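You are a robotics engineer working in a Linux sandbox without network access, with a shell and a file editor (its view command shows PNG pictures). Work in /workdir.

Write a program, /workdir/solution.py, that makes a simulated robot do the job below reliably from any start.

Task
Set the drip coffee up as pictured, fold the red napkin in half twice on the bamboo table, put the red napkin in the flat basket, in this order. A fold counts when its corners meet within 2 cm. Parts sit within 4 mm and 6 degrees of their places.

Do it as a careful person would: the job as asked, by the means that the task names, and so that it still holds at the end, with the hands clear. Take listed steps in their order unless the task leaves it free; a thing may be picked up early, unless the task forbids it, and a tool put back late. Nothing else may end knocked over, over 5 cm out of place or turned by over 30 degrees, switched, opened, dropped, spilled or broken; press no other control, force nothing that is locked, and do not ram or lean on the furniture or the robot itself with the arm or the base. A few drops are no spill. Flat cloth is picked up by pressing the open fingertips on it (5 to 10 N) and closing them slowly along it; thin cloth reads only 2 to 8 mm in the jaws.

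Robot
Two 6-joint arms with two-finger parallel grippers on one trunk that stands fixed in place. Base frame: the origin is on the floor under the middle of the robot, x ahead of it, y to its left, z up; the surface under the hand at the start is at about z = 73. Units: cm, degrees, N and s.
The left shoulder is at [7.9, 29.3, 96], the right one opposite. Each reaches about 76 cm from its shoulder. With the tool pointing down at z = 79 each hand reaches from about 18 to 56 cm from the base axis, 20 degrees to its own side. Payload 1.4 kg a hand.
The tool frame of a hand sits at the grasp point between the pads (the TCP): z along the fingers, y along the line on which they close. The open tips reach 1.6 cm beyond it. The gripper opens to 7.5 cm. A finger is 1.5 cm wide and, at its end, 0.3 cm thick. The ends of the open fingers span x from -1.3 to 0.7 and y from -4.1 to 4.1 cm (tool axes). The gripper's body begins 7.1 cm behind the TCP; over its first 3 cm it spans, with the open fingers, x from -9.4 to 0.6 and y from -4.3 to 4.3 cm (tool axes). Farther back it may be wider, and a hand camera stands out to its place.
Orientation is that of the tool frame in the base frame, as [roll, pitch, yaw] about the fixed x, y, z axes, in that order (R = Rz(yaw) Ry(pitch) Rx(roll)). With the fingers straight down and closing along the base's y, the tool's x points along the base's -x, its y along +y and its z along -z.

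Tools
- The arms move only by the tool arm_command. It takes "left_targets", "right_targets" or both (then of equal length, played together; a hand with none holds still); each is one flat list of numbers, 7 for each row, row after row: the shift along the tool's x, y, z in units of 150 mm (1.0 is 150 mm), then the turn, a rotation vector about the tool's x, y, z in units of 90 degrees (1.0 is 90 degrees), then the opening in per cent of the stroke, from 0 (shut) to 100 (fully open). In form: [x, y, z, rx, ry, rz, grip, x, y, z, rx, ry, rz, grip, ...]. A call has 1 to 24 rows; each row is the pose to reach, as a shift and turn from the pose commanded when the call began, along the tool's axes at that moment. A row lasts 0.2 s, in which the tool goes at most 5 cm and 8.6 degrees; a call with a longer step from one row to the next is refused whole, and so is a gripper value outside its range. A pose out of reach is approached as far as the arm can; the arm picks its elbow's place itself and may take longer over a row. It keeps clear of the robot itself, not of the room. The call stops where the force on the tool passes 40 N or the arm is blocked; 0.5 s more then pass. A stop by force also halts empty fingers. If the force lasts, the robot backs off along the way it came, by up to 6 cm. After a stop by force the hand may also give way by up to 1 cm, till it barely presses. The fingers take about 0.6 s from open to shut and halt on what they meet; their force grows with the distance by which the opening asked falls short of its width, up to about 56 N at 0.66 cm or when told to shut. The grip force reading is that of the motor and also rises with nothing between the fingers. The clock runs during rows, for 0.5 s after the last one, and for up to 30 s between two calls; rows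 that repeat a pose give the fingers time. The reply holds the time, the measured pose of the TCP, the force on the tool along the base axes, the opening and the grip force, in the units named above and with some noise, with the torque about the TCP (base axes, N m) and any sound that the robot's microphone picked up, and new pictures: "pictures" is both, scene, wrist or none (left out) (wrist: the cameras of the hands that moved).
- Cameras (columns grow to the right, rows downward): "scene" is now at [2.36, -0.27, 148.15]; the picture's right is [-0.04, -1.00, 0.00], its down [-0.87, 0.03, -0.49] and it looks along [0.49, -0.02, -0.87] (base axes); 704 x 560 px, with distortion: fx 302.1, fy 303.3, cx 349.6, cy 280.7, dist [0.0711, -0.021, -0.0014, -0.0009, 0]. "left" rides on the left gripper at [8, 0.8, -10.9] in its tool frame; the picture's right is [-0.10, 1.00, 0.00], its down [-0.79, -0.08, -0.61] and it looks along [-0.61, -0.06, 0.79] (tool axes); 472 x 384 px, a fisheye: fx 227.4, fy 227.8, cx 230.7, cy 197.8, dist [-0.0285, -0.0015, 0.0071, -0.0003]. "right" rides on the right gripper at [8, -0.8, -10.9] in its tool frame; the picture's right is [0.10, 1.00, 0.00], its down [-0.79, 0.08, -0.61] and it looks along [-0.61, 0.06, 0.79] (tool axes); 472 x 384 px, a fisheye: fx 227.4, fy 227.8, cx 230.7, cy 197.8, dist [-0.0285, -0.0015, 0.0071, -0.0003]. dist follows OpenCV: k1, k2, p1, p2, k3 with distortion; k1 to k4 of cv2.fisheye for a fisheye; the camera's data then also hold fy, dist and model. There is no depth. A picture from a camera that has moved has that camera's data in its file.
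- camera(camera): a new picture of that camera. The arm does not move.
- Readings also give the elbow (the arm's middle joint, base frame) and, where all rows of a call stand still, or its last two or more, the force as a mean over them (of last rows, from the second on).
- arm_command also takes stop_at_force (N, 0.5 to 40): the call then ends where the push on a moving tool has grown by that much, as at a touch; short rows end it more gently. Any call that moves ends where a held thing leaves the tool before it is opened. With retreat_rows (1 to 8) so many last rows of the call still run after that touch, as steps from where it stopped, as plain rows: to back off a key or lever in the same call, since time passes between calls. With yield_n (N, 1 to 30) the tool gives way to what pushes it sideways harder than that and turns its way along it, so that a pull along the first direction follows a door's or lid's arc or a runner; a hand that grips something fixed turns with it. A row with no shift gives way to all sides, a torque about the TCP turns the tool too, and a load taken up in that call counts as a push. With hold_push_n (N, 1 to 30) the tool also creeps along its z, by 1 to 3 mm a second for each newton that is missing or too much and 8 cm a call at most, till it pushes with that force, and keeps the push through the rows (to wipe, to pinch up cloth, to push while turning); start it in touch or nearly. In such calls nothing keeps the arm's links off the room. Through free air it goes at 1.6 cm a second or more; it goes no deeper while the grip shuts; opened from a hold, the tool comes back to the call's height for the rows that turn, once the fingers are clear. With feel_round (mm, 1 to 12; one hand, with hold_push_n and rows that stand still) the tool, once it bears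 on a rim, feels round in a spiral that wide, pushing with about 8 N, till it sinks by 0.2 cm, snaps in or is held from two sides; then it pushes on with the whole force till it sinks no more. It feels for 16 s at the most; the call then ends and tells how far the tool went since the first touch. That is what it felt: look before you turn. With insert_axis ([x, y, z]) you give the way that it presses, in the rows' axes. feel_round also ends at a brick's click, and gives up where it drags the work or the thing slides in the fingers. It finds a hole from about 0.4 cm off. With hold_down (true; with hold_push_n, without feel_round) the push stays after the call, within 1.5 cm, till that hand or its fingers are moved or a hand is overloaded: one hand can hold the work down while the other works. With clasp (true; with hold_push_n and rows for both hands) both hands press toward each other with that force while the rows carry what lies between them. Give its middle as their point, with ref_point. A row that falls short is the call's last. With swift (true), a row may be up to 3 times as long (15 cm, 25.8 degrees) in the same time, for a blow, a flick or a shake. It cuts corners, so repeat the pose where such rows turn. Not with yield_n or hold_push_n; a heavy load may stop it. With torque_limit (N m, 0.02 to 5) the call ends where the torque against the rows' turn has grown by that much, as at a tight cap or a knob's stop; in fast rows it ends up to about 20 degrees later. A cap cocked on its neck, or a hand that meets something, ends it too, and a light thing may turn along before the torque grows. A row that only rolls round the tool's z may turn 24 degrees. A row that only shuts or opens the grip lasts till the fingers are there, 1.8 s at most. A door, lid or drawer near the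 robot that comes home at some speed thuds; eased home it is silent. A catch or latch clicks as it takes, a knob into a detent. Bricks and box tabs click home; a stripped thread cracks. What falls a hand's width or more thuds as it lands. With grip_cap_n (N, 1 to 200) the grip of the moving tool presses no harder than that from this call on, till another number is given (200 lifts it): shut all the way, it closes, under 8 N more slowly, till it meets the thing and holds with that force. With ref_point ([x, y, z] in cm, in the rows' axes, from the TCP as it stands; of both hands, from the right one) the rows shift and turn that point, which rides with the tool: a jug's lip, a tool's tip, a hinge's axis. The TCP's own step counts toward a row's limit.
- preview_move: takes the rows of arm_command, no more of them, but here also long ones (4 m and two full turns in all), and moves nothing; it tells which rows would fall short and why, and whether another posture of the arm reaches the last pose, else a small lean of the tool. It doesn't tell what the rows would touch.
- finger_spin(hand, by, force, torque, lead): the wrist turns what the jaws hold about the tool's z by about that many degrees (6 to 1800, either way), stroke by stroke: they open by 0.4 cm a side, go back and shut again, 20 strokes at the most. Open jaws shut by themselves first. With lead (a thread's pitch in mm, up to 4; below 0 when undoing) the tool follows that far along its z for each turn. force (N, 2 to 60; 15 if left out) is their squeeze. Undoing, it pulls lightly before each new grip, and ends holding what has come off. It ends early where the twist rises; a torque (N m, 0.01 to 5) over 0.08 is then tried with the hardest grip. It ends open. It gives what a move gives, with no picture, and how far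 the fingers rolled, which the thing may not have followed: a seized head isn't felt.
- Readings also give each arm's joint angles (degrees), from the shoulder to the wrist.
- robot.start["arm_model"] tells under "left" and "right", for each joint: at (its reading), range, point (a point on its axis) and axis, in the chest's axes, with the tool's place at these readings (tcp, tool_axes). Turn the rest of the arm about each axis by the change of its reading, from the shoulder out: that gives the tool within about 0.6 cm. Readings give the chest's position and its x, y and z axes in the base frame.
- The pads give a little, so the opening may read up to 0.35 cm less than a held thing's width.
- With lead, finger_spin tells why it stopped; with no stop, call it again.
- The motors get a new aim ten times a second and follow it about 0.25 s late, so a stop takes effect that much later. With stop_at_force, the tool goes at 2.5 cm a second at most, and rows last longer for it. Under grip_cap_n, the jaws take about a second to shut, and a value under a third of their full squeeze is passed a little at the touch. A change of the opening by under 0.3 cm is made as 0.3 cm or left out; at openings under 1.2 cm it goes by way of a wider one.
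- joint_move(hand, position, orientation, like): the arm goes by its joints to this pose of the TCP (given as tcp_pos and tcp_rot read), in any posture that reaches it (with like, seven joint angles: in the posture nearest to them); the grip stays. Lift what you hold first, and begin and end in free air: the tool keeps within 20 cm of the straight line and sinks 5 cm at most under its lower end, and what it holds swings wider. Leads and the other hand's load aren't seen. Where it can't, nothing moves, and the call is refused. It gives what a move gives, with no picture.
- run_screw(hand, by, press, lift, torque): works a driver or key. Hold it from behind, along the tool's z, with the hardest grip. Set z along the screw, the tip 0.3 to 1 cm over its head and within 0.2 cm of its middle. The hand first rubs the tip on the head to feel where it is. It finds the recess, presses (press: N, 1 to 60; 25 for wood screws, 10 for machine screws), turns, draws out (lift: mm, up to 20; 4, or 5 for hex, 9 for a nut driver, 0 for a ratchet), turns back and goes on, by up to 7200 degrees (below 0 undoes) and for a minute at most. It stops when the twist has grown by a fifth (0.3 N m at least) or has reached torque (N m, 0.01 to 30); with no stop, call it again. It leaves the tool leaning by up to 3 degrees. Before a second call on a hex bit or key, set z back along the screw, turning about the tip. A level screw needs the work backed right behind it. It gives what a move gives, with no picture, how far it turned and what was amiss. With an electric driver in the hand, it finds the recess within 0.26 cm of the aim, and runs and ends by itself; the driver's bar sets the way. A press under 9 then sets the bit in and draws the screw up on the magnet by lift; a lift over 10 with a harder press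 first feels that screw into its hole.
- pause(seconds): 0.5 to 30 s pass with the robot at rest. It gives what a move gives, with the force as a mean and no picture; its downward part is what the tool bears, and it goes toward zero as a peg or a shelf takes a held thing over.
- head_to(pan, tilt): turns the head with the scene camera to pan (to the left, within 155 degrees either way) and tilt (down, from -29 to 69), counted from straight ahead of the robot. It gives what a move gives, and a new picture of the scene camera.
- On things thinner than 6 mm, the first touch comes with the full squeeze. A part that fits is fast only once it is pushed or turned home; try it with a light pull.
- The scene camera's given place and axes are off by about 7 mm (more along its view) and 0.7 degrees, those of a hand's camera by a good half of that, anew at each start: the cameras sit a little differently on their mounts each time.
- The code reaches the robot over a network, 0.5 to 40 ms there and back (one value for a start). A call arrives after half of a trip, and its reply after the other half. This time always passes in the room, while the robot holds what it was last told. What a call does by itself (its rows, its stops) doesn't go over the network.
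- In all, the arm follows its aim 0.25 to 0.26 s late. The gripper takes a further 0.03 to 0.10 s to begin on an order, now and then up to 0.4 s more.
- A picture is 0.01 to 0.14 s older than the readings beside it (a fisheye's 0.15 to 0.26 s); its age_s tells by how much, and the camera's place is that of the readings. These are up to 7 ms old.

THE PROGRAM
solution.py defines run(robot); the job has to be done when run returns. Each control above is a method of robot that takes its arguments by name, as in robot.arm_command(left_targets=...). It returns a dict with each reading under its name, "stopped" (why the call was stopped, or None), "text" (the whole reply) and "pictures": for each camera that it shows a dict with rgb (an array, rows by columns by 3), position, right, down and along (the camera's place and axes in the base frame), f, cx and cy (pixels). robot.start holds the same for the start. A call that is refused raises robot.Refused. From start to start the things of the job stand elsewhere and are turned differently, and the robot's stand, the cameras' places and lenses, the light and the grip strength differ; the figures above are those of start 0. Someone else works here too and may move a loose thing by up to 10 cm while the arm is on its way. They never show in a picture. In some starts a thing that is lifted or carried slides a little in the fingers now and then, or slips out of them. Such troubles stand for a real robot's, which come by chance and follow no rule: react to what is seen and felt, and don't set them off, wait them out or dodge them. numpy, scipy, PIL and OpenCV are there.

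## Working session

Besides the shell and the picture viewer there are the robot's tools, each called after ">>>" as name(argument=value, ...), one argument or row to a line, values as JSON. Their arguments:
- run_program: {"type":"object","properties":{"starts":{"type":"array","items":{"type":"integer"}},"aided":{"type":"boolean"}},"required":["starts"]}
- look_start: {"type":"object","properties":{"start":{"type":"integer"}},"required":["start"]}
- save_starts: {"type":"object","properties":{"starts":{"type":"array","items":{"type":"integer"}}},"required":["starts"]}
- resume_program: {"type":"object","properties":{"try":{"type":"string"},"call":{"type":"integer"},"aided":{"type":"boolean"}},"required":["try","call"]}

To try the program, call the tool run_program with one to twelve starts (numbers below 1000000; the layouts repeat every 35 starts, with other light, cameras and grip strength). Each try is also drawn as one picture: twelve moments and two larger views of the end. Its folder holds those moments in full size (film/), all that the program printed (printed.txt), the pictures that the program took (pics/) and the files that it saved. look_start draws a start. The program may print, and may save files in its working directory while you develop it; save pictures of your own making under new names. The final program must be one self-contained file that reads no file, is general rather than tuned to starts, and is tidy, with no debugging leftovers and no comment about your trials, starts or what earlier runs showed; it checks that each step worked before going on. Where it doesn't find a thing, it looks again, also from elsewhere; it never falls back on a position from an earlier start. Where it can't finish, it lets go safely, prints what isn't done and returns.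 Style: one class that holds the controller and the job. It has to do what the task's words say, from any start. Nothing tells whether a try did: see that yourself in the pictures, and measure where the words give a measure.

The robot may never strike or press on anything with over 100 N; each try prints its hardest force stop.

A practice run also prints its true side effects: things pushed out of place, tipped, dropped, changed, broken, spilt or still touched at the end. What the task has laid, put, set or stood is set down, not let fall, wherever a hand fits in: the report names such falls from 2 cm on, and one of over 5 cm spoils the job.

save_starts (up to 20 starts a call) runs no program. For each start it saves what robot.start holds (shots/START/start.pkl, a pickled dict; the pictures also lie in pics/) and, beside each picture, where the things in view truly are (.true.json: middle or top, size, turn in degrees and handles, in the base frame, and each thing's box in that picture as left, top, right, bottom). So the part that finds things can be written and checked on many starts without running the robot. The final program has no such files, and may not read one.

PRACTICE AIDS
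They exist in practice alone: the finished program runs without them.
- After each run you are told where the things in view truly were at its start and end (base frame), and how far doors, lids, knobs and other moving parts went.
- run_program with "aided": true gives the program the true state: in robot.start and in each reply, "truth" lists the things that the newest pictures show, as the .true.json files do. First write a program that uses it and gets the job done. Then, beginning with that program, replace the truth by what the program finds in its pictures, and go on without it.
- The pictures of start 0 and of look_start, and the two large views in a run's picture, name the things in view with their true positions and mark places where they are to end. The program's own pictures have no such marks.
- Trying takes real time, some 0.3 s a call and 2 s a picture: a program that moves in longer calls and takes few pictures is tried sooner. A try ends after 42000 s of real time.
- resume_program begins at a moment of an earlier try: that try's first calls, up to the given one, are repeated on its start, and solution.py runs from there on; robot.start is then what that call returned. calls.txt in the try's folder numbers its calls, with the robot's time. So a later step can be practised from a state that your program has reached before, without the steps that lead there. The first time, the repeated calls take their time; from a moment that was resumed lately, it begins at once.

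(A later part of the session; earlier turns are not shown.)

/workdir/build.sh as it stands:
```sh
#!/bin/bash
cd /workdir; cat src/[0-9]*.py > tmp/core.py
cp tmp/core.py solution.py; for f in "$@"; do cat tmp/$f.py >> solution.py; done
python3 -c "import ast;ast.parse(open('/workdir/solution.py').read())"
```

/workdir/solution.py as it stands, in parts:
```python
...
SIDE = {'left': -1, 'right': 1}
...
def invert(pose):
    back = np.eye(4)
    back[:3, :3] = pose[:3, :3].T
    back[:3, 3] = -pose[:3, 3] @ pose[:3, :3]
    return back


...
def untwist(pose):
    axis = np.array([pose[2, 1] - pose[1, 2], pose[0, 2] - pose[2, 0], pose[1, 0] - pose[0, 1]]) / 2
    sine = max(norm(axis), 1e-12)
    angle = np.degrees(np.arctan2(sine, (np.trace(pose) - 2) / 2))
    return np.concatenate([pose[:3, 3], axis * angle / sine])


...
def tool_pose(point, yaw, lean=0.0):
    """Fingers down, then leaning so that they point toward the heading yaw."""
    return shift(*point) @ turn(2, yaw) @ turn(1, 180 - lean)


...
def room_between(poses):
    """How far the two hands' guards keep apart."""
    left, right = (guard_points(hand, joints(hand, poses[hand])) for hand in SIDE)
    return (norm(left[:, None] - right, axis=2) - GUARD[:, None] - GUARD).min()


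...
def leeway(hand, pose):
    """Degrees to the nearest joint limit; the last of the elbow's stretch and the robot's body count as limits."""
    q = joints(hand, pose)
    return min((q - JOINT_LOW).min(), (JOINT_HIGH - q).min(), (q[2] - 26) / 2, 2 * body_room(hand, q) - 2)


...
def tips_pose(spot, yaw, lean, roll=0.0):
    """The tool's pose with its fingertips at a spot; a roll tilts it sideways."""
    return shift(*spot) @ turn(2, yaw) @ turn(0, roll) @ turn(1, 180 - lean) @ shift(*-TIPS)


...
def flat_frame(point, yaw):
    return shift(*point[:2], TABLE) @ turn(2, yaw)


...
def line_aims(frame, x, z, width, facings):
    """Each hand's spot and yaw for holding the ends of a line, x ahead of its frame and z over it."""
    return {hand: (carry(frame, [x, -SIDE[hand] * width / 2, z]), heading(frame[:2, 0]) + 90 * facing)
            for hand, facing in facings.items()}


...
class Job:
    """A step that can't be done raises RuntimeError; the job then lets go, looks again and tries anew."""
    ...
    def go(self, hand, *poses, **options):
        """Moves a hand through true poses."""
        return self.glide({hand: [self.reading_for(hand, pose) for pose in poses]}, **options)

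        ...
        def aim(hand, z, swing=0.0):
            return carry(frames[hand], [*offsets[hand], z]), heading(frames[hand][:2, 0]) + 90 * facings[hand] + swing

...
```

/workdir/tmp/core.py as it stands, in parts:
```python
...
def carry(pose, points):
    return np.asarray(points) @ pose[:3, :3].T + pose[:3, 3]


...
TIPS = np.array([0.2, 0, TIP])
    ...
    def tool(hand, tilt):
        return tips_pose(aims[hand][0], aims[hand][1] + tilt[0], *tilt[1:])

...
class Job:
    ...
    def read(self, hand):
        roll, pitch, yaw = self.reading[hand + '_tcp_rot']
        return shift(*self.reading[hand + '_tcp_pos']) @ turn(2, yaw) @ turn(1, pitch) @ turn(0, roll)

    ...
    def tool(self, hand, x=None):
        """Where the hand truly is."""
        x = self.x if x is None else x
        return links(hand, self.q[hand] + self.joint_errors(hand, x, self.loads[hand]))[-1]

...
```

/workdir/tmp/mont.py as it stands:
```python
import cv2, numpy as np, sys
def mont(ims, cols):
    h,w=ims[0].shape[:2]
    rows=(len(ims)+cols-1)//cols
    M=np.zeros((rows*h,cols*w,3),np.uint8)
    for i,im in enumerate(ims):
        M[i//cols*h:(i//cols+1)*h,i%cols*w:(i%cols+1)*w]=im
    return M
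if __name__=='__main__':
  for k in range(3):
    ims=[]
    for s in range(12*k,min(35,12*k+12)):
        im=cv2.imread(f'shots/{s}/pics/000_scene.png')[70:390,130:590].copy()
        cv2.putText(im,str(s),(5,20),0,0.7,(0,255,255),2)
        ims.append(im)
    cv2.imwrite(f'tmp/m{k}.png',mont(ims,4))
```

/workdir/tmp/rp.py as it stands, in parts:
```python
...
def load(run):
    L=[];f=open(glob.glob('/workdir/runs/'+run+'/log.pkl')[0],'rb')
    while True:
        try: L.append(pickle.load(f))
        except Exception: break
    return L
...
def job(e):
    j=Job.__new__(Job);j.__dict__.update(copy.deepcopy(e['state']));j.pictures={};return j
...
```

View /workdir/tmp/b.png

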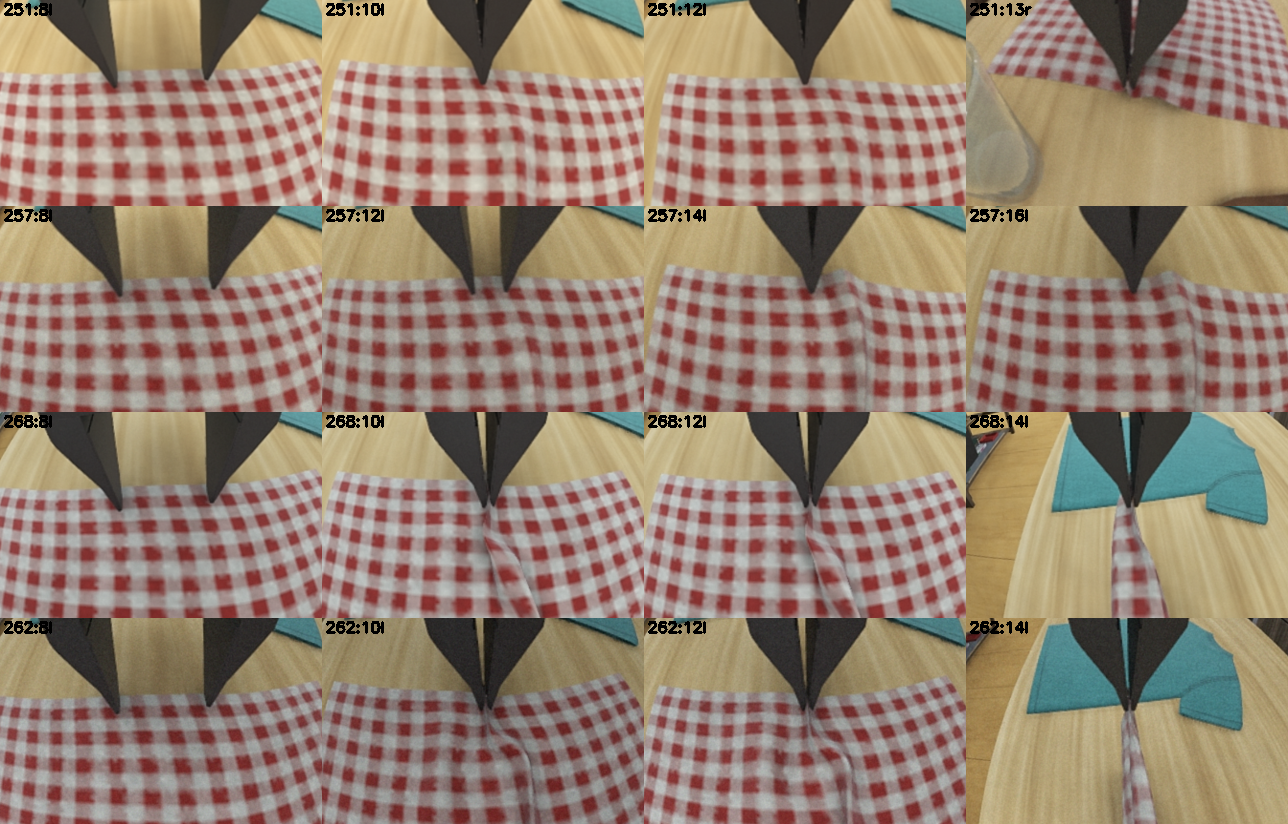

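View /workdir/runs/023_start268/film.png

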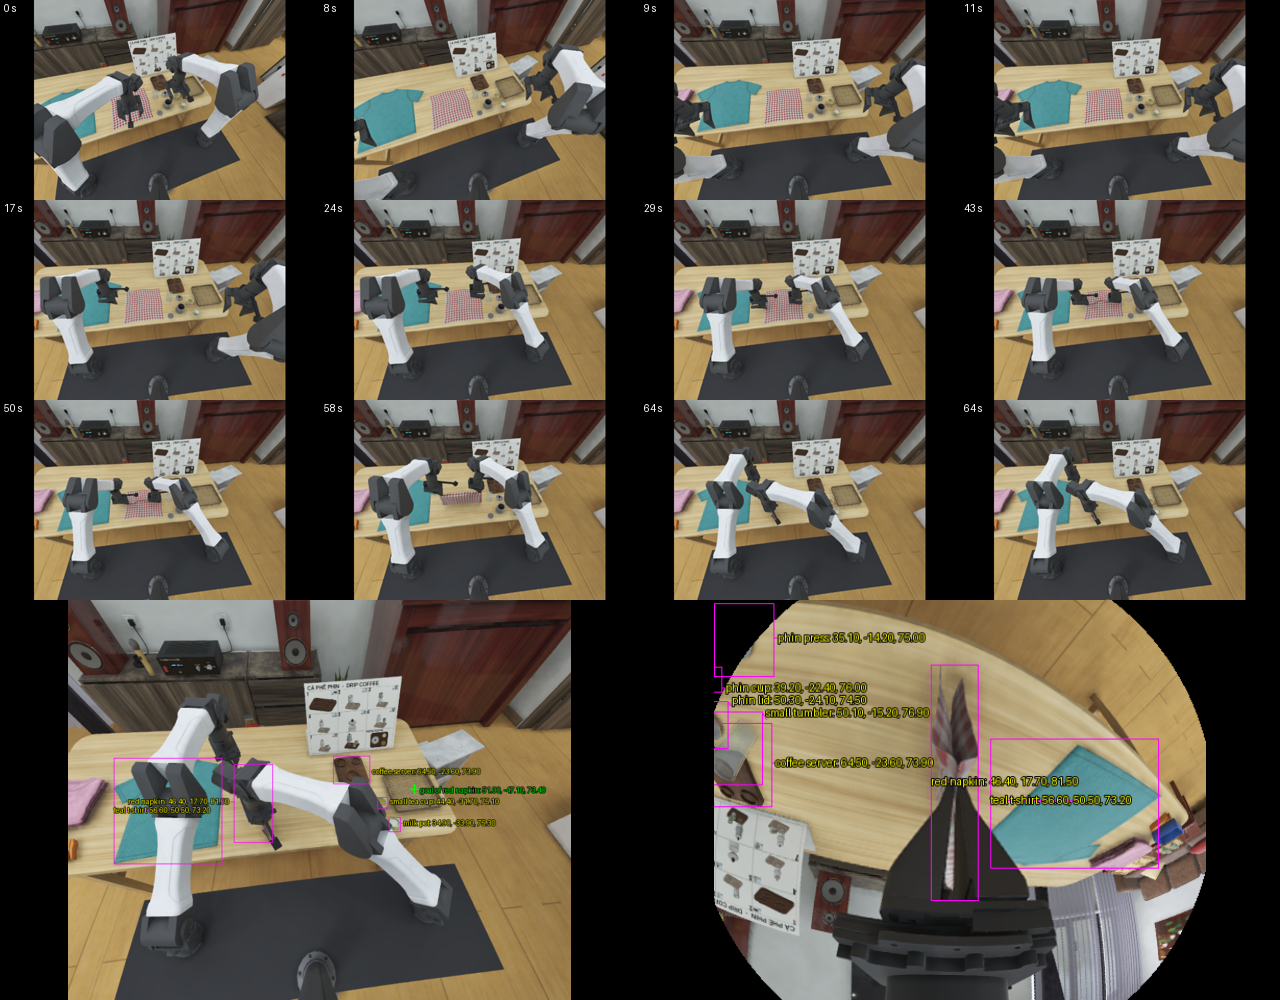

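```bash
cd /workdir/tmp && cat > mom.py <<'E'
from rp import *
for s in sys.argv[2:]:
    L=load(sys.argv[1]+'_start'+s)
    for e in L:
        if 'pinch' in e['where'] and e['cam']!='scene' and e['i']>=6:
            h=e['cam'];j=job(e);r=j.reading;T=j.tool(h);R=j.read(h)
            M=np.array(r[h+'_moment']);F=np.array(r[h+'_force'])
            Mt=M-np.cross(T[:3,2]*0.016,F)
            y=T[:3,1]*np.sign(T[0,1]);n=np.cross(y,[0,0,1])
            print(s,e['i'],h[0],'gap %.2f'%r[h+'_finger_gap'],'z %.2f'%(carry(T,TIPS)[2]-73),'F',F,'Mroll %.2f'%(Mt@n),'roll est %.2f'%np.degrees(y[2]),'read %.2f'%np.degrees(R[2,1]*np.sign(R[0,1])))
E
python3 mom.py 023 251 254 257 261 262 268 278 | sort -k1,1 -k3,3 -s
```

```text
251 6 l gap 6.01 z 1.39 F [-0.1 -0.1  0.6] Mroll 0.02 roll est 0.34 read -1.69
251 8 l gap 6.01 z 0.32 F [-1.6  0.9  8.3] Mroll -0.22 roll est 1.55 read -1.70
251 10 l gap 0.00 z 0.09 F [-2.5  1.1 10.4] Mroll 0.06 roll est 2.63 read -0.40
251 12 l gap 0.00 z 0.67 F [ 0.9  0.1 -0.4] Mroll -0.02 roll est 0.98 read -2.19
251 7 r gap 6.01 z 1.47 F [ 0.   0.1 -0.7] Mroll -0.01 roll est 0.16 read -1.79
251 9 r gap 6.01 z 0.08 F [-1.9 -2.   6.1] Mroll -0.14 roll est 0.03 read -1.79
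251 11 r gap 0.19 z -0.04 F [-3.1 -2.1 11.3] Mroll 0.06 roll est 0.84 read -1.00
251 13 r gap 0.19 z 0.12 F [ 3.1  1.8 -0.1] Mroll -0.02 roll est 0.53 read -1.20
254 6 l gap 7.49 z 1.19 F [ 0.2  0.  -0.4] Mroll -0.01 roll est 0.27 read 0.10
254 8 l gap 7.49 z -0.01 F [-1.5  0.8  5.6] Mroll -0.16 roll est 0.22 read -0.10
254 10 l gap 0.23 z -0.21 F [-3.2  0.  10.5] Mroll -0.00 roll est 1.01 read 0.80
254 12 l gap 0.23 z -0.03 F [0.4 0.  1.4] Mroll 0.02 roll est 0.08 read -0.10
254 7 r gap 7.49 z 1.18 F [-0.1  0.1  0.2] Mroll 0.04 roll est 0.07 read 1.97
254 9 r gap 7.49 z -0.08 F [-0.6 -1.6  4.3] Mroll -0.00 roll est 0.66 read 2.66
254 11 r gap 0.26 z -0.24 F [-3.2 -0.4 11.5] Mroll -0.01 roll est 1.69 read 3.55
254 13 r gap 0.26 z 0.07 F [2.  1.1 2.7] Mroll -0.00 roll est 1.49 read 3.35
257 6 l gap 6.00 z 1.37 F [0.1 0.7 1. ] Mroll 0.02 roll est 0.04 read -1.49
257 8 l gap 6.00 z 0.24 F [-1.5  1.3  7.2] Mroll -0.20 roll est 0.56 read -1.20
257 10 l gap 3.95 z 0.17 F [-0.9  0.3 12.1] Mroll -0.25 roll est 0.66 read -1.10
257 12 l gap 1.86 z 0.13 F [-3.2  1.5 10.5] Mroll -0.05 roll est 0.27 read -1.50
257 14 l gap 0.00 z 0.12 F [-3.1  0.5 10.2] Mroll 0.06 roll est 2.06 read 0.30
257 16 l gap 0.00 z 0.28 F [1.1 0.7 0.4] Mroll 0.00 roll est 1.01 read -0.70
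257 7 r gap 6.00 z 1.31 F [ 0.5  0.3 -0.3] Mroll -0.02 roll est 0.10 read -1.39
257 9 r gap 6.00 z 0.03 F [-0.8 -1.   4.7] Mroll -0.12 roll est 0.42 read -1.10
257 11 r gap 3.84 z -0.11 F [-2.8 -3.   9.3] Mroll -0.11 roll est 0.38 read -1.00
257 13 r gap 1.79 z -0.03 F [-2.6 -0.3 11. ] Mroll -0.05 roll est 0.73 read -0.80
257 15 r gap 0.19 z -0.03 F [-3.8 -1.3  8.7] Mroll 0.05 roll est 1.82 read 0.40
257 17 r gap 0.19 z 0.16 F [ 0.2 -0.3  0.8] Mroll -0.04 roll est 1.68 read 0.30
261 6 l gap 4.61 z 1.45 F [-0.7  0.4  0.9] Mroll 0.02 roll est 0.27 read 1.20
261 8 l gap 4.61 z -0.13 F [-2.1  1.1  7.7] Mroll -0.06 roll est 0.62 read 1.80
261 10 l gap 0.29 z -0.35 F [-3.6  1.5 14.7] Mroll -0.06 roll est 1.69 read 2.80
261 12 l gap 0.18 z -0.13 F [-0.9 -0.1  4.3] Mroll -0.00 roll est 1.65 read 2.80
261 7 r gap 4.61 z 1.52 F [-0.3  0.7 -0.2] Mroll 0.00 roll est 0.18 read 0.38
261 9 r gap 4.61 z -1.16 F [-0.8 -0.7  3.9] Mroll -0.05 roll est 0.49 read 0.77
261 11 r gap 0.20 z -1.63 F [-3.7 -2.3 14.4] Mroll 0.05 roll est 5.39 read 5.79
261 13 r gap 0.20 z -1.46 F [0.4 0.3 4.9] Mroll 0.02 roll est 5.20 read 5.61
262 6 l gap 6.00 z 1.48 F [ 0.  -0.9 -0.1] Mroll -0.01 roll est 1.34 read 1.30
262 8 l gap 6.00 z 0.09 F [-1.6  1.2  5.1] Mroll -0.11 roll est 1.28 read 1.40
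262 10 l gap 0.17 z -0.06 F [-1.5 -0.6  7. ] Mroll -0.01 roll est 2.42 read 2.60
262 12 l gap 0.17 z 0.17 F [0.9 0.4 0. ] Mroll 0.04 roll est 0.78 read 1.00
262 7 r gap 6.00 z 1.58 F [-0.8  0.2  0.3] Mroll -0.01 roll est 1.48 read -0.42
262 9 r gap 6.00 z 0.07 F [2.4 1.1 2.4] Mroll -0.15 roll est 1.16 read -0.68
262 11 r gap 0.17 z -0.04 F [-1.  -1.2  8.7] Mroll -0.02 roll est 3.46 read 1.55
262 13 r gap 0.17 z 0.16 F [-0.6 -0.9  0.9] Mroll 0.01 roll est 1.00 read -0.84
268 6 l gap 5.99 z 1.34 F [ 0.6 -0.8  1.1] Mroll -0.01 roll est 1.20 read 3.30
268 8 l gap 6.02 z -0.06 F [-1.3  1.3  8.7] Mroll -0.22 roll est 0.99 read 3.50
268 10 l gap 0.19 z -0.20 F [-1.9  0.9 11.4] Mroll -0.10 roll est 2.77 read 5.39
268 12 l gap 0.19 z 0.08 F [ 0.1  0.5 -1. ] Mroll -0.02 roll est 1.90 read 4.59
268 7 r gap 5.99 z 1.48 F [-0.6  0.2  0.1] Mroll 0.01 roll est 1.49 read 1.20
268 9 r gap 5.99 z -0.08 F [-0.8 -1.4  6. ] Mroll -0.20 roll est 1.07 read 0.70
268 11 r gap 0.24 z -0.17 F [-1.5 -0.1 10.8] Mroll -0.05 roll est 1.47 read 1.10
268 13 r gap 0.24 z 0.06 F [0.6 1.3 1.3] Mroll -0.00 roll est 1.45 read 1.10
278 6 l gap 7.50 z 1.44 F [ 0.3 -0.2  0. ] Mroll 0.02 roll est 0.04 read 1.10
278 8 l gap 7.49 z 0.00 F [-1.7  0.3  6.6] Mroll 0.22 roll est 1.29 read 2.89
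278 10 l gap 5.47 z -0.09 F [-1.8  0.4 11.3] Mroll -0.17 roll est 1.46 read 3.09
278 12 l gap 3.38 z -0.13 F [-0.6  0.3 11.4] Mroll -0.23 roll est 1.63 read 3.29
278 14 l gap 1.31 z -0.13 F [-0.7  0.2 11.3] Mroll -0.08 roll est 1.62 read 3.29
278 16 l gap 0.22 z -0.11 F [ 0.3  0.1 11.5] Mroll -0.12 roll est 1.93 read 3.59
278 18 l gap 0.22 z 0.17 F [0.8 0.9 0.8] Mroll 0.04 roll est 0.35 read 2.00
278 7 r gap 7.50 z 1.24 F [ 0.2 -0.3  0.1] Mroll -0.02 roll est -0.01 read 0.30
278 9 r gap 7.50 z -0.07 F [-1.3 -3.2  4.6] Mroll -0.10 roll est 0.38 read 0.79
278 11 r gap 5.47 z -0.09 F [-2.  -1.8  9.6] Mroll -0.18 roll est 0.46 read 0.89
278 13 r gap 3.39 z -0.07 F [-0.5 -1.2 11.6] Mroll -0.20 roll est 0.63 read 1.09
278 15 r gap 1.31 z -0.07 F [-2.3 -2.  10.8] Mroll -0.04 roll est 0.79 read 1.28
278 17 r gap 0.24 z -0.01 F [-1.6 -1.  11.4] Mroll -0.06 roll est 1.49 read 1.88
278 19 r gap 0.24 z 0.12 F [-1.1  0.   0.9] Mroll -0.01 roll est 1.36 read 1.87
```

```bash
cd /workdir && for s in 254 261 262 268 278; do tail -n 2 runs/023_start$s/calls.txt | cut -c1-300; done; ls tmp/*.py; cat tmp/mock.py; sed -n 1,200p src/40_plan.py
```

```text
19 53.4 s arm_command
20 55.4 s arm_command
21 54.4 s arm_command
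22 56.6 s arm_command
21 54.2 s arm_command
22 56.0 s arm_command
20 61.9 s arm_command
21 63.6 s arm_command
21 53.9 s arm_command
22 55.5 s arm_command
tmp/base.py
tmp/base2.py
tmp/cam.py
tmp/col.py
tmp/core.py
tmp/dbg.py
tmp/e1.py
tmp/ed.py
tmp/edge1.py
tmp/err0.py
tmp/err1.py
tmp/fing0.py
tmp/fing1.py
tmp/fit0.py
tmp/fric.py
tmp/geo1.py
tmp/kin.py
tmp/kin0.py
tmp/lay.py
tmp/lg.py
tmp/mock.py
tmp/mom.py
tmp/mont.py
tmp/nap0.py
tmp/nl.py
tmp/ortho.py
tmp/outl.py
tmp/outl2.py
tmp/ov.py
tmp/ov2.py
tmp/ov3.py
tmp/pf.py
tmp/plan1.py
tmp/plan2.py
tmp/plan3.py
tmp/probe.py
tmp/prof.py
tmp/prof2.py
tmp/pv.py
tmp/q.py
tmp/reach1.py
tmp/rect.py
tmp/rp.py
tmp/scenes.py
tmp/sf2.py
tmp/sf3.py
tmp/sh2.py
tmp/shapefit.py
tmp/show.py
tmp/st.py
tmp/sv.py
tmp/t1.py
tmp/t2.py
tmp/tilt.py
tmp/vars.py
tmp/x1.py
tmp/x2.py
tmp/x3.py
# kinematic dry run of the napkin steps on layouts: worst joint leeway, hand-hand room, clearance
import sys,traceback
from plan2 import *
import core,re
src=open('/workdir/tmp/x2.py').read();V=eval(re.search(r'^V=(.*)$',src,re.M)[1]);core.V=V
def rpy(T):
    R=T[:3,:3];return [np.degrees(np.arctan2(R[2,1],R[2,2])),np.degrees(-np.arcsin(R[2,0])),np.degrees(np.arctan2(R[1,0],R[0,0]))]
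class Fake:
    Refused=KeyError
    def __init__(s,P):
        s.P=P;s.T={h:tool_pose([22,-41*SIDE[h],100],-20*SIDE[h]) for h in SIDE};s.g={h:7.5 for h in SIDE};s.t=0;s.w={};s.start=s.rep();s.n=0
    def rep(s):
        r={'stopped':None,'text':'','clock':s.t,'pictures':{h:dict(position=[0,0,0],right=[1,0,0],down=[0,1,0],along=[0,0,1]) for h in (*SIDE,'scene')}}
        for h in SIDE: r.update({h+'_tcp_pos':s.T[h][:3,3],h+'_tcp_rot':rpy(s.T[h]),h+'_finger_gap':max(s.g[h],.2),h+'_joint angles':[0]*7,h+'_force':[0,0,0]})
        return r
    def arm_command(s,left_targets=None,right_targets=None,**o):
        R={h:np.reshape(t,(-1,7)) for h,t in (('left',left_targets),('right',right_targets)) if t};T0=dict(s.T);s.n+=1
        w='>'.join(f.name for f in traceback.extract_stack() if f.name in Job.__dict__ and f.name not in('play','glide','go'))
        for i in range(len(next(iter(R.values())))):
            s.t+=.2
            for h,r in R.items():
                T=T0[h]@twist(r[i,:6]*np.repeat([15,90],3));d=untwist(invert(s.T[h])@T)
                if 'hold_push_n' not in o: assert norm(d[:3])<5 and norm(d[3:])<8.6,(w,d)
                if 'hold_push_n' in o: T=T@shift(z=max(carry(T,TIPS)[2]-73.1,0)/-T[2,2])
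                s.T[h]=T;s.g[h]=r[i,6]*.075
                m=s.w.setdefault(w.split('>')[0],{})
                for k,v in ((h[0]+'lee',leeway(h,T)),(h[0]+'clr',clearance([T],s.g[h],s.P,('table','basket'))),('room',room_between(s.T))):
                    if v<m.get(k,(99,))[0]: m[k]=(v,w.split('>',1)[-1])
        return s.rep()
    def joint_move(s,**k): return s.rep()
    def head_to(s,**k): return s.rep()
class M(Job):
    def observe(s,*a): return set(FOUND)
    def spot_hem(s,h,f,z): return f
    spot_corner=spot_hem
    def find_napkin(s):
        if hasattr(s,'last'):
            F,w=s.last;C=carry(F,[[-13,w/2+1,0],[-13,-w/2-1,0],[2,-w/2-1,0],[2,w/2+1,0]])
            s.corners=cloth_corners(C)[0]
    def find_open_napkin(s): s.put('napkin',flat_frame(s.corners.mean(0),0),[0]*6)
    def hoist(s,held,facings,site,*a):
        s.last=site,norm(held['left'][0]-held['right'][0]);return Job.hoist(s,held,facings,site,*a)
def dry(k,steps=('first_fold','second_fold','stow'),v=False):
    P,C,edge=world(k);f=Fake(P);j=M(f);j.x[:]=0;j.corners=C;j.edge=edge
    for n in RINGS: j.put(n,P[n],[0]*6)
    j.fixtures['card']=P['card'];out=''
    for st in steps:
        try: getattr(j,st)()
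        except Exception: traceback.print_exc();break
        out+=' | '+st[:3]+' '+' '.join('%s %.1f %s'%(k,*x) for k,x in f.w[st].items() if x[0]<(2 if 'lee' in k else .3))
        if v: out+=' at %s'%j.last[0][:2,3]
    print(k,'t%.0f n%d'%(f.t,f.n),out,flush=True)
if __name__=='__main__':
    for a in sys.argv[1:]:
        if '=' in a: exec('V[%r]=%s'%tuple(a.split('=',1)))
        else: dry(int(a),v=True)


# ---------------------------------------------------------------- room to move

# The coffee in the card's order: each part's support, its height on it, and how deep it dips in.
STACKING = {'tumbler': ('server', BOARD, 0.7), 'phin': ('tumbler', 7.25, 0.55), 'press': ('phin', 1.95, 4.15),
            'lid': ('phin', 5.4, 0.7), 'pot': ('server', BOARD, 0.7), 'tea': ('server', BOARD, 0.7)}
# How each part is held: its width in the jaws and the height of the fingertips on it.
GRIPS = {'tumbler': (5.5, 5.2), 'phin': (5.4, 3.5), 'press': (1.2, 2.7), 'lid': (1.45, 1.8),
         'pot': (4.1, 2.3), 'tea': (4.6, 2.3)}
PAD = np.array([-0.35, 0, 0.9])
GRIP_FORCE = 35
# Flat things as rounded boxes: corner radius, bottom, top and half the straight lengths.
SLABS = {'server': [(2.07, 0, RING_TOP, 6.4, 4.7)], 'basket': [(1.5, 0, 2.4, 8.5, 8.5)],
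         'napkin': [(0.1, 0, 0.1, 15, 15)], 'card': [(0.1, 0, 31, 5, 28)], 'table': [(0.1, -30, 0, 200, 200)]}
CARD = shift(8.3) @ turn(1, 28) @ shift(5)  # it leans back, close behind the server
HAND_BALLS = np.array([[x, y, -8.6, 1.3] for x in (-0.6, -4.4, -8.2) for y in (-3.9, 0, 3.9)]
                      + [[-4.4, 0, z, 3.3] for z in (-12, -17, -22)]
                      + [[8.7, 0.8, -12.2, 2.3], [8.7, -0.8, -12.2, 2.3], [5, 0, -13, 1.3], [2, 0, -13, 1.3]])
FINGER_BALLS = np.array([[0.7 - r - share * (2 - 2 * r + 0.86 * (TIP - z)), r, z, r] for share in (0, 0.5, 1)
                         for z, r in ((1.4, 0.2), (0, 0.3), (-1.5, 0.45), (-3, 0.75), (-4.5, 1.1), (-6, 1.3))])


def opening(name):
    return min(GRIPS[name][0] + 2.2, STROKE)


def seat(name, poses):
    support, height, _ = STACKING[name]
    return poses[support] @ shift(*SEATS.get(name, (0, 0))[:2], height)


def supports(name):
    return {STACKING[name][0]} | supports(STACKING[name][0]) if name in STACKING else set()


def grip_pose(name, foot, yaw, lean):
    """The tool's pose for holding a part that stands upright at foot."""
    pose = tool_pose([0, 0, 0], yaw, lean)
    axis, lowest = carry(pose, PAD), carry(pose, [0.5, 0, TIP])
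    return shift(*(foot - [axis[0], axis[1], lowest[2] - GRIPS[name][1]])) @ pose


def distance(balls, name, pose):
    """The least distance of balls (x, y, z, radius in the last axis) from a thing."""
    points = carry(invert(pose), balls[..., :3])
    least = np.inf
    for radius, bottom, top, *straight in BODIES.get(name) or SLABS[name]:
        out = norm(np.maximum(abs(points[..., :2]) - (straight or 0), 0), axis=-1) - radius
        up = np.maximum(points[..., 2] - top, bottom - points[..., 2])
        gap = np.hypot(np.maximum(out, 0), np.maximum(up, 0)) + np.minimum(np.maximum(out, up), 0)
        least = min(least, (gap - balls[..., 3]).min())
    return least


def clearance(tools, gap, poses, spared=(), load=None):
    """The least distance of the hand from the things, over the given tool poses.

    load is a held part's name and pose in the tool. It and the fingers' ends may touch the spared things.
    """
    fingers = np.vstack([(FINGER_BALLS + [0, gap / 2, 0, 0]) * [1, side, 1, 1] for side in (1, -1)])
    ends, body = fingers[fingers[:, 2] > -2], np.vstack([fingers[fingers[:, 2] <= -2], HAND_BALLS])
    if load:
        rim = [[r * np.cos(a), r * np.sin(a), z] for r, bottom, top in BODIES[load[0]] for z in (bottom, top)
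               for a in np.arange(10) * np.pi / 5]
        ends = np.vstack([ends, np.column_stack([carry(load[1], rim), np.zeros(len(rim))])])
    balls = np.vstack([body, ends])
    balls = np.array([np.column_stack([carry(tool, balls[:, :3]), balls[:, 3]]) for tool in tools])
    return min(distance(balls[:, :len(body)] if name in spared else balls, name, pose)
               for name, pose in poses.items() if not (load and name == load[0]))


def outward(hand, point):
    """The level direction from a shoulder to a point."""
    way = np.array([point[0] - 6, point[1] + 30 * SIDE[hand], 0])
    return way / norm(way)


def best_yaw(hand, name, foot, lean, poses, spared, rise):
    """The merit and the yaw of the best way to come down on a part's place by rise."""
    options = [(-np.inf, 0.0)]
    for swing in range(-90, 91, 10):
        yaw = heading(outward(hand, foot)) + swing
        tools = [shift(z=z) @ grip_pose(name, foot, yaw, lean) for z in (0, rise / 2, rise)]
        slack = min(leeway(hand, tools[0]), leeway(hand, tools[2]))
        if slack > 2:
            room = clearance(tools, opening(name), poses, spared)
            merit = min(room, 1.2) * 2 + min(room, 3) * 0.3 + min(slack, 10) / 8 - abs(swing) / 150
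            options.append((merit - 10 * (room < 0.4), yaw))
    return max(options)


def plan_part(name, poses, hands=SIDE):
    """The best merit, hand, lean, and yaws for taking and for setting a part; the merit is over 0 if it can be done."""
    others = {other: pose for other, pose in poses.items() if other != name}
    plans = []
    for hand, lean in itertools.product(hands, range(10, 57, 4)):
        down, yaw_down = best_yaw(hand, name, seat(name, poses)[:3, 3], lean, others, supports(name),
                                  STACKING[name][2] + 1)
        if down > -5:
            up, yaw_up = best_yaw(hand, name, poses[name][:3, 3], lean, others, supports(name), 4)
            plans.append((min(up, down) + 0.2 * max(up, down) - lean / 50, hand, lean, yaw_up, yaw_down))
    return max(plans, default=(-np.inf, None, 0, 0, 0))


def plan_coffee(poses, names):
    """The merit of the worst step in setting up these parts."""
    poses, merits = dict(poses), []
    for name in names:
        merits.append(plan_part(name, poses)[0])
        poses[name] = seat(name, poses)
    return min(merits)


def steps_between(start, end, stride, angle):
    change = untwist(invert(start) @ end)
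    return int(np.ceil(max(norm(change[:3]) / stride, norm(change[3:]) / angle, 1e-6)))


def plan_route(hand, start, goal, gap, poses, spared=(), load=None):
    """Waypoints that rise, cross and come down, as low as the things allow; and their clearance."""
    def raised(pose, height, back):
        low, out = pose[2, 3], outward(hand, pose[:3, 3])
        pose = shift(*-back * out) @ shift(z=max(height - low, 0)) @ pose
        for _ in range(20):
            q = joints(hand, pose)
            step = (float(body_room(hand, q) < 2.5) - (q[2] < 30)) * out - [0, 0, q[3] > 85 and pose[2, 3] > low + 1]
            if not step.any():
                break
            pose = shift(*step) @ pose
        return pose

    wanted = min(2.5, clearance([start, goal], gap, poses, spared, load) - 0.1)
    lowest, routes = max(start[2, 3], goal[2, 3]), []
    for height, back in itertools.product(np.arange(lowest, max(lowest + 5, 103), 2), (0, 5, 10)):
        way = [start, raised(start, height, 0), raised(goal, height, back), goal]
        if back:
            way.insert(3, raised(goal, min(height, goal[2, 3] + 4), 0))
        tools = [blend(a, b, share) for a, b in zip(way, way[1:])
                 for share in np.linspace(0, 1, steps_between(a, b, 1.5, 6) + 1)[1:]]
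        over = [tool for tool in tools if min(norm((tool - end)[:2, 3]) for end in (start, goal)) > 1.5]
        room = min(clearance(tools, gap, poses, spared, load) - wanted,
                   clearance(over, gap, poses, (), load) - min(wanted, 1.5) if over else 0)
        room += min(0, min(leeway(hand, tool) for tool in tools) - 0.5)
        routes.append((room, way[1:]))
        if room >= 0:
            break
    room, way = max(routes, key=lambda route: route[0])
    return way, room + wanted
```

```bash
cd /workdir/tmp && cat probe.py | head -60; cat pv.py | head -60; cat plan2.py; cat lay.py; python3 lay.py 2>/dev/null | head -40
```

```text
import pickle
def run(robot):
    j=Job(robot);out=[]
    def rows(h,poses): return [float(v) for p in poses for v in (*untwist(invert(j.aim[h])@p)/np.repeat([15,90],3),100)]
    j.park('left');j.go('right',tool_pose([38,-25,92],10,10))
    g=np.random.default_rng(0)
    while len(out)<1500:
        x,y,z=g.uniform(14,42),g.uniform(-50,15),g.uniform(74,100)
        p=tool_pose([x,y,z],heading(outward('right',[x,y]))+g.uniform(-110,110),g.choice([0,g.uniform(0,56),g.uniform(0,56)]))
        if leeway('right',p)<1: continue
        out.append((p,robot.preview_move(right_targets=rows('right',[p]))['text']))
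    pickle.dump(out,open('pv.pkl','wb'))
from rp import *
from scipy.optimize import differential_evolution as de, minimize
D=pickle.load(open('/workdir/runs/013_start14/pv.pkl','rb'))
bad=np.array(['body' in t for p,t in D]);T=np.array([p for p,t in D]);K=[links('right',joints('right',p)) for p in T]
W=np.array([[k[3][:3,3],k[4][:3,3],*carry(k[6],[[-4.4,0,-9],[-2,0,-3],[7,0,-11]])] for k in K])
def box(P,r,z0,z1,hx,hy,cx=0,cy=0):
    out=norm(np.maximum(abs(P[...,:2]-[cx,cy])-[hx,hy],0),axis=-1)-r;up=np.maximum(P[...,2]-z1,z0-P[...,2])
    return (np.hypot(np.maximum(out,0),np.maximum(up,0))+np.minimum(np.maximum(out,up),0))
def d(v): return (np.minimum.reduce([box(W,.1,v[0],v[1],v[2],v[3]),box(W,4,85,v[4],0,0,6,-30),box(W,.1,0,v[5],v[6],v[7])])-v[8:13]).min(1)
def cost(v): return np.logaddexp(0,np.where(bad,1,-1)*d(v)*2).sum()
r=de(cost,[(60,90),(80,100),(0,20),(20,50),(90,120),(70,130),(0,20),(0,20)]+[(0,10)]*5,seed=1,maxiter=250,popsize=8,tol=1e-3);v=r.x
print(v,r.fun);e=d(v);print(np.sort(e[bad])[-12:],np.sort(e[~bad])[:12])
for i in np.argsort(-e*bad)[:4]: print(T[i][:3,3],joints('right',T[i]),D[i][1][80:120])
import sys,pickle,time;sys.path.insert(0,'/workdir/tmp')
from core import *
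from lay import T
np.set_printoptions(precision=0,suppress=True,linewidth=200)
LY=pickle.load(open('/workdir/tmp/layouts.pkl','rb'))
def world(s):
    P=dict(LY[s]);P.pop('napkin',None)
    for n in STACKING: P[n]=seat(n,P)
    P['table']=shift(z=TABLE);P['card']=shift(*P['server'][:3,3])@CARD
    d=T(s);C=np.array(d['red napkin']['own_corners']);edge=d.get('bamboo table',{'top':[70]})['top'][0]-35.3
    return P,C,edge
if __name__=='__main__':
  for s in map(int,sys.argv[1:]):
    P,C,edge=world(s);H=side_frame(C[0],C[1]);t0=time.time()
    print('layout',s,'edge',edge,'near',C[:2,:2].ravel())
    for hand in SIDE:
        for f in (1,-1):
            r=[ease(corner_aims(H,x,z,27,{hand:f}),P,level=[hand]*(z==0))[1:] for x,z in ((1.5,0),(8,31))]
            print('  pinch1',hand,f,[(t[hand],round(c,1)) for t,c in r])
    for th in (0,20,40):
        S=flat_frame([0,0],th-90);pts=np.array([[x,y,0] for x in (0,9,19) for y in (-15,-7,0,7,15)])
        S=shift(max(edge+2,26)-carry(S,pts)[:,0].min(),-10)@S
        while distance(np.column_stack([carry(S,pts),0*pts[:,0]]),'server',P['server'])<2.5 or S[1,3]<P['server'][1,3]+10: S=shift(y=1)@S
        out=[];g=None
        for x,z in ((-3,31),(18,11),(2,1)):
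            _,g,c=ease(corner_aims(S,x,z,27,{'left':1,'right':1}),P,g);out.append((g['left'],g['right'],round(c,1)))
        print(' th',th,S[:2,3],*out)
        E=S@shift(7.2,-15)@turn(2,90)
        for fl,fr in itertools.product((1,-1),(1,-1)):
            out=[];g=None
            for x,z,lv in ((2,0,['left']),(6,31,[]),(18,11,[]),(2,1.5,[])):
                _,g,c=ease(corner_aims(E,x,z,10,{'left':fl,'right':fr}),P,g,lv);out.append(round(c,1))
                if z==0: out+=[g['left'],g['right']]
            print('    fold2',fl,fr,*out)
    print(time.time()-t0)
import json,glob,numpy as np
def T(s):
    d={}
    for f in glob.glob('/workdir/shots/%d/pics/*scene.true.json'%s):
        j=json.load(open(f));j=j if isinstance(j,list) else j['things']
        for t in j: d[t['name']]=t
    return d
if __name__=='__main__':
  for s in range(35):
    d=T(s);C=np.array(d['red napkin']['own_corners']);sv=d.get('coffee server');b=d.get('flat basket');t=d.get('bamboo table',{'top':[36.5]})
    P=[d[n]['centre'] for n in ('small tumbler','phin cup','milk pot','small tea cup','phin lid','phin press') if n in d]
    print(s,'edge %.0f'%(t['top'][0]-36.5),'nap %.0f,%.0f y%.0f'%(*C.mean(0)[:2],np.degrees(np.arctan2(*(C[3]+C[2]-C[0]-C[1])[1::-1]))),'srv',sv and '%.0f,%.0f y%.0f'%(*sv['centre'][:2],sv['yaw']),'bsk',b and '%.0f,%.0f y%.0f'%(*b['centre'][:2],b['yaw']),'part ymax %.0f'%max(p[1] for p in P))
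0 edge 24 nap 46,20 y2 srv 55,-6 y-92 bsk 44,-31 y-91 part ymax 3
1 edge 28 nap 52,12 y5 srv 62,-20 y-80 bsk 48,-43 y-91 part ymax -7
2 edge 28 nap 46,22 y-4 srv 61,-5 y-93 bsk 45,-33 y-99 part ymax 2
3 edge 28 nap 50,18 y1 srv 62,-14 y-80 bsk 54,-38 y-92 part ymax -3
4 edge 28 nap 51,22 y-3 srv 67,-5 y-83 bsk 46,-33 y-85 part ymax 2
5 edge 34 nap 58,13 y-3 srv 70,-15 y-79 bsk 54,-43 y-90 part ymax -9
6 edge 24 nap 45,8 y-0 srv 56,-23 y-94 bsk 43,-47 y-85 part ymax -13
7 edge 18 nap 37,7 y-4 srv 52,-24 y-72 bsk 36,-48 y-91 part ymax -12
8 edge 18 nap 42,16 y3 srv 51,-16 y-81 bsk 38,-38 y-93 part ymax -4
9 edge 34 nap 53,7 y-6 srv 64,-24 y-90 bsk 54,-48 y-94 part ymax -13
10 edge 28 nap 48,23 y-2 srv 66,-6 y-104 bsk 46,-33 y-92 part ymax 2
11 edge 24 nap 42,23 y-3 srv 56,-7 y-81 bsk 42,-33 y-88 part ymax 2
12 edge 28 nap 48,12 y-2 srv 61,-18 y-85 bsk 46,-42 y-90 part ymax -10
13 edge 28 nap 50,26 y-2 srv 58,-5 y-87 bsk 50,-29 y-90 part ymax 7
14 edge 28 nap 51,18 y-3 srv 60,-14 y-90 bsk 51,-38 y-93 part ymax -4
15 edge 28 nap 48,21 y-0 srv 60,-4 y-93 bsk 55,-33 y-88 part ymax 2
16 edge 34 nap 55,8 y-5 srv 66,-25 y-95 bsk 54,-48 y-83 part ymax -13
17 edge 34 nap 55,11 y-2 srv 66,-22 y-89 bsk 51,-43 y-86 part ymax -10
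18 edge 34 nap 58,22 y2 srv 67,-10 y-75 bsk 52,-33 y-88 part ymax 1
19 edge 24 nap 46,17 y4 srv 62,-14 y-91 bsk 41,-37 y-90 part ymax -2
20 edge 24 nap 42,21 y-7 srv 54,-9 y-90 bsk 38,-33 y-91 part ymax 0
21 edge 28 nap 47,12 y1 srv 60,-15 y-89 bsk 48,-42 y-85 part ymax -9
22 edge 0 nap 58,22 y-7 srv 65,-8 y-95 bsk 54,-33 y-92 part ymax -0
23 edge 28 nap 48,7 y0 srv 64,-24 y3 bsk 51,-47 y-87 part ymax -14
24 edge 34 nap 56,11 y-9 srv 67,-19 y-71 bsk 58,-43 y-87 part ymax -7
25 edge 34 nap 57,18 y-2 srv 65,-11 y-93 bsk 52,-38 y-83 part ymax -4
26 edge 24 nap 41,12 y-2 srv 55,-18 y-89 bsk 44,-43 y-88 part ymax -8
27 edge 34 nap 55,11 y-2 srv 66,-21 y91 bsk 55,-42 y-88 part ymax -7
28 edge 28 nap 53,28 y-2 srv 62,-2 y81 bsk 60,-28 y-82 part ymax 7
29 edge 18 nap 37,13 y-0 srv 50,-18 y-91 bsk 39,-43 y-89 part ymax -7
30 edge 34 nap 55,17 y-2 srv 66,-15 y-85 bsk 53,-37 y-92 part ymax -1
31 edge 34 nap 56,12 y-7 srv 68,-16 y-89 bsk 52,-42 y-92 part ymax -9
32 edge 28 nap 47,18 y0 srv 63,-13 y-94 bsk 46,-37 y-90 part ymax -2
33 edge 24 nap 48,12 y-3 srv 61,-22 y-89 bsk 41,-43 y-85 part ymax -9
34 edge 28 nap 50,16 y-2 srv 60,-13 y-90 bsk 46,-38 y-94 part ymax -4
```

```bash
cd /workdir && cat > tmp/probe.py <<'E'
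import pickle
def run(robot):
    j=Job(robot);out=[]
    def rows(h,poses): return [float(v) for p in poses for v in (*untwist(invert(j.aim[h])@p)/np.repeat([15,90],3),100)]
    j.go('left',tool_pose([45,34,92],20,20));j.go('right',tool_pose([36,-12,92],50,15))
    g=np.random.default_rng(0)
    while len(out)<900:
        F=flat_frame([g.uniform(38,52),g.uniform(0,30)],g.uniform(-95,-20));z=g.uniform(1,18);w=g.choice([28,28,g.uniform(14,28)])
        A=line_aims(F,0,z,w,dict(left=g.choice([1,1,-1]),right=1))
        P={h:tips_pose(A[h][0],A[h][1]+g.uniform(-25,25),g.uniform(-15,45),g.uniform(-25,25)) for h in SIDE}
        if min(leeway(h,P[h]) for h in SIDE)<1 or room_between(P)<-2: continue
        out.append((dict(j.aim),P,robot.preview_move(left_targets=rows('left',[P['left']]),right_targets=rows('right',[P['right']]))['text']))
    pickle.dump(out,open('pv.pkl','wb'))
E
./build.sh probe && tail -3 solution.py
```

```text
        if min(leeway(h,P[h]) for h in SIDE)<1 or room_between(P)<-2: continue
        out.append((dict(j.aim),P,robot.preview_move(left_targets=rows('left',[P['left']]),right_targets=rows('right',[P['right']]))['text']))
    pickle.dump(out,open('pv.pkl','wb'))
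```

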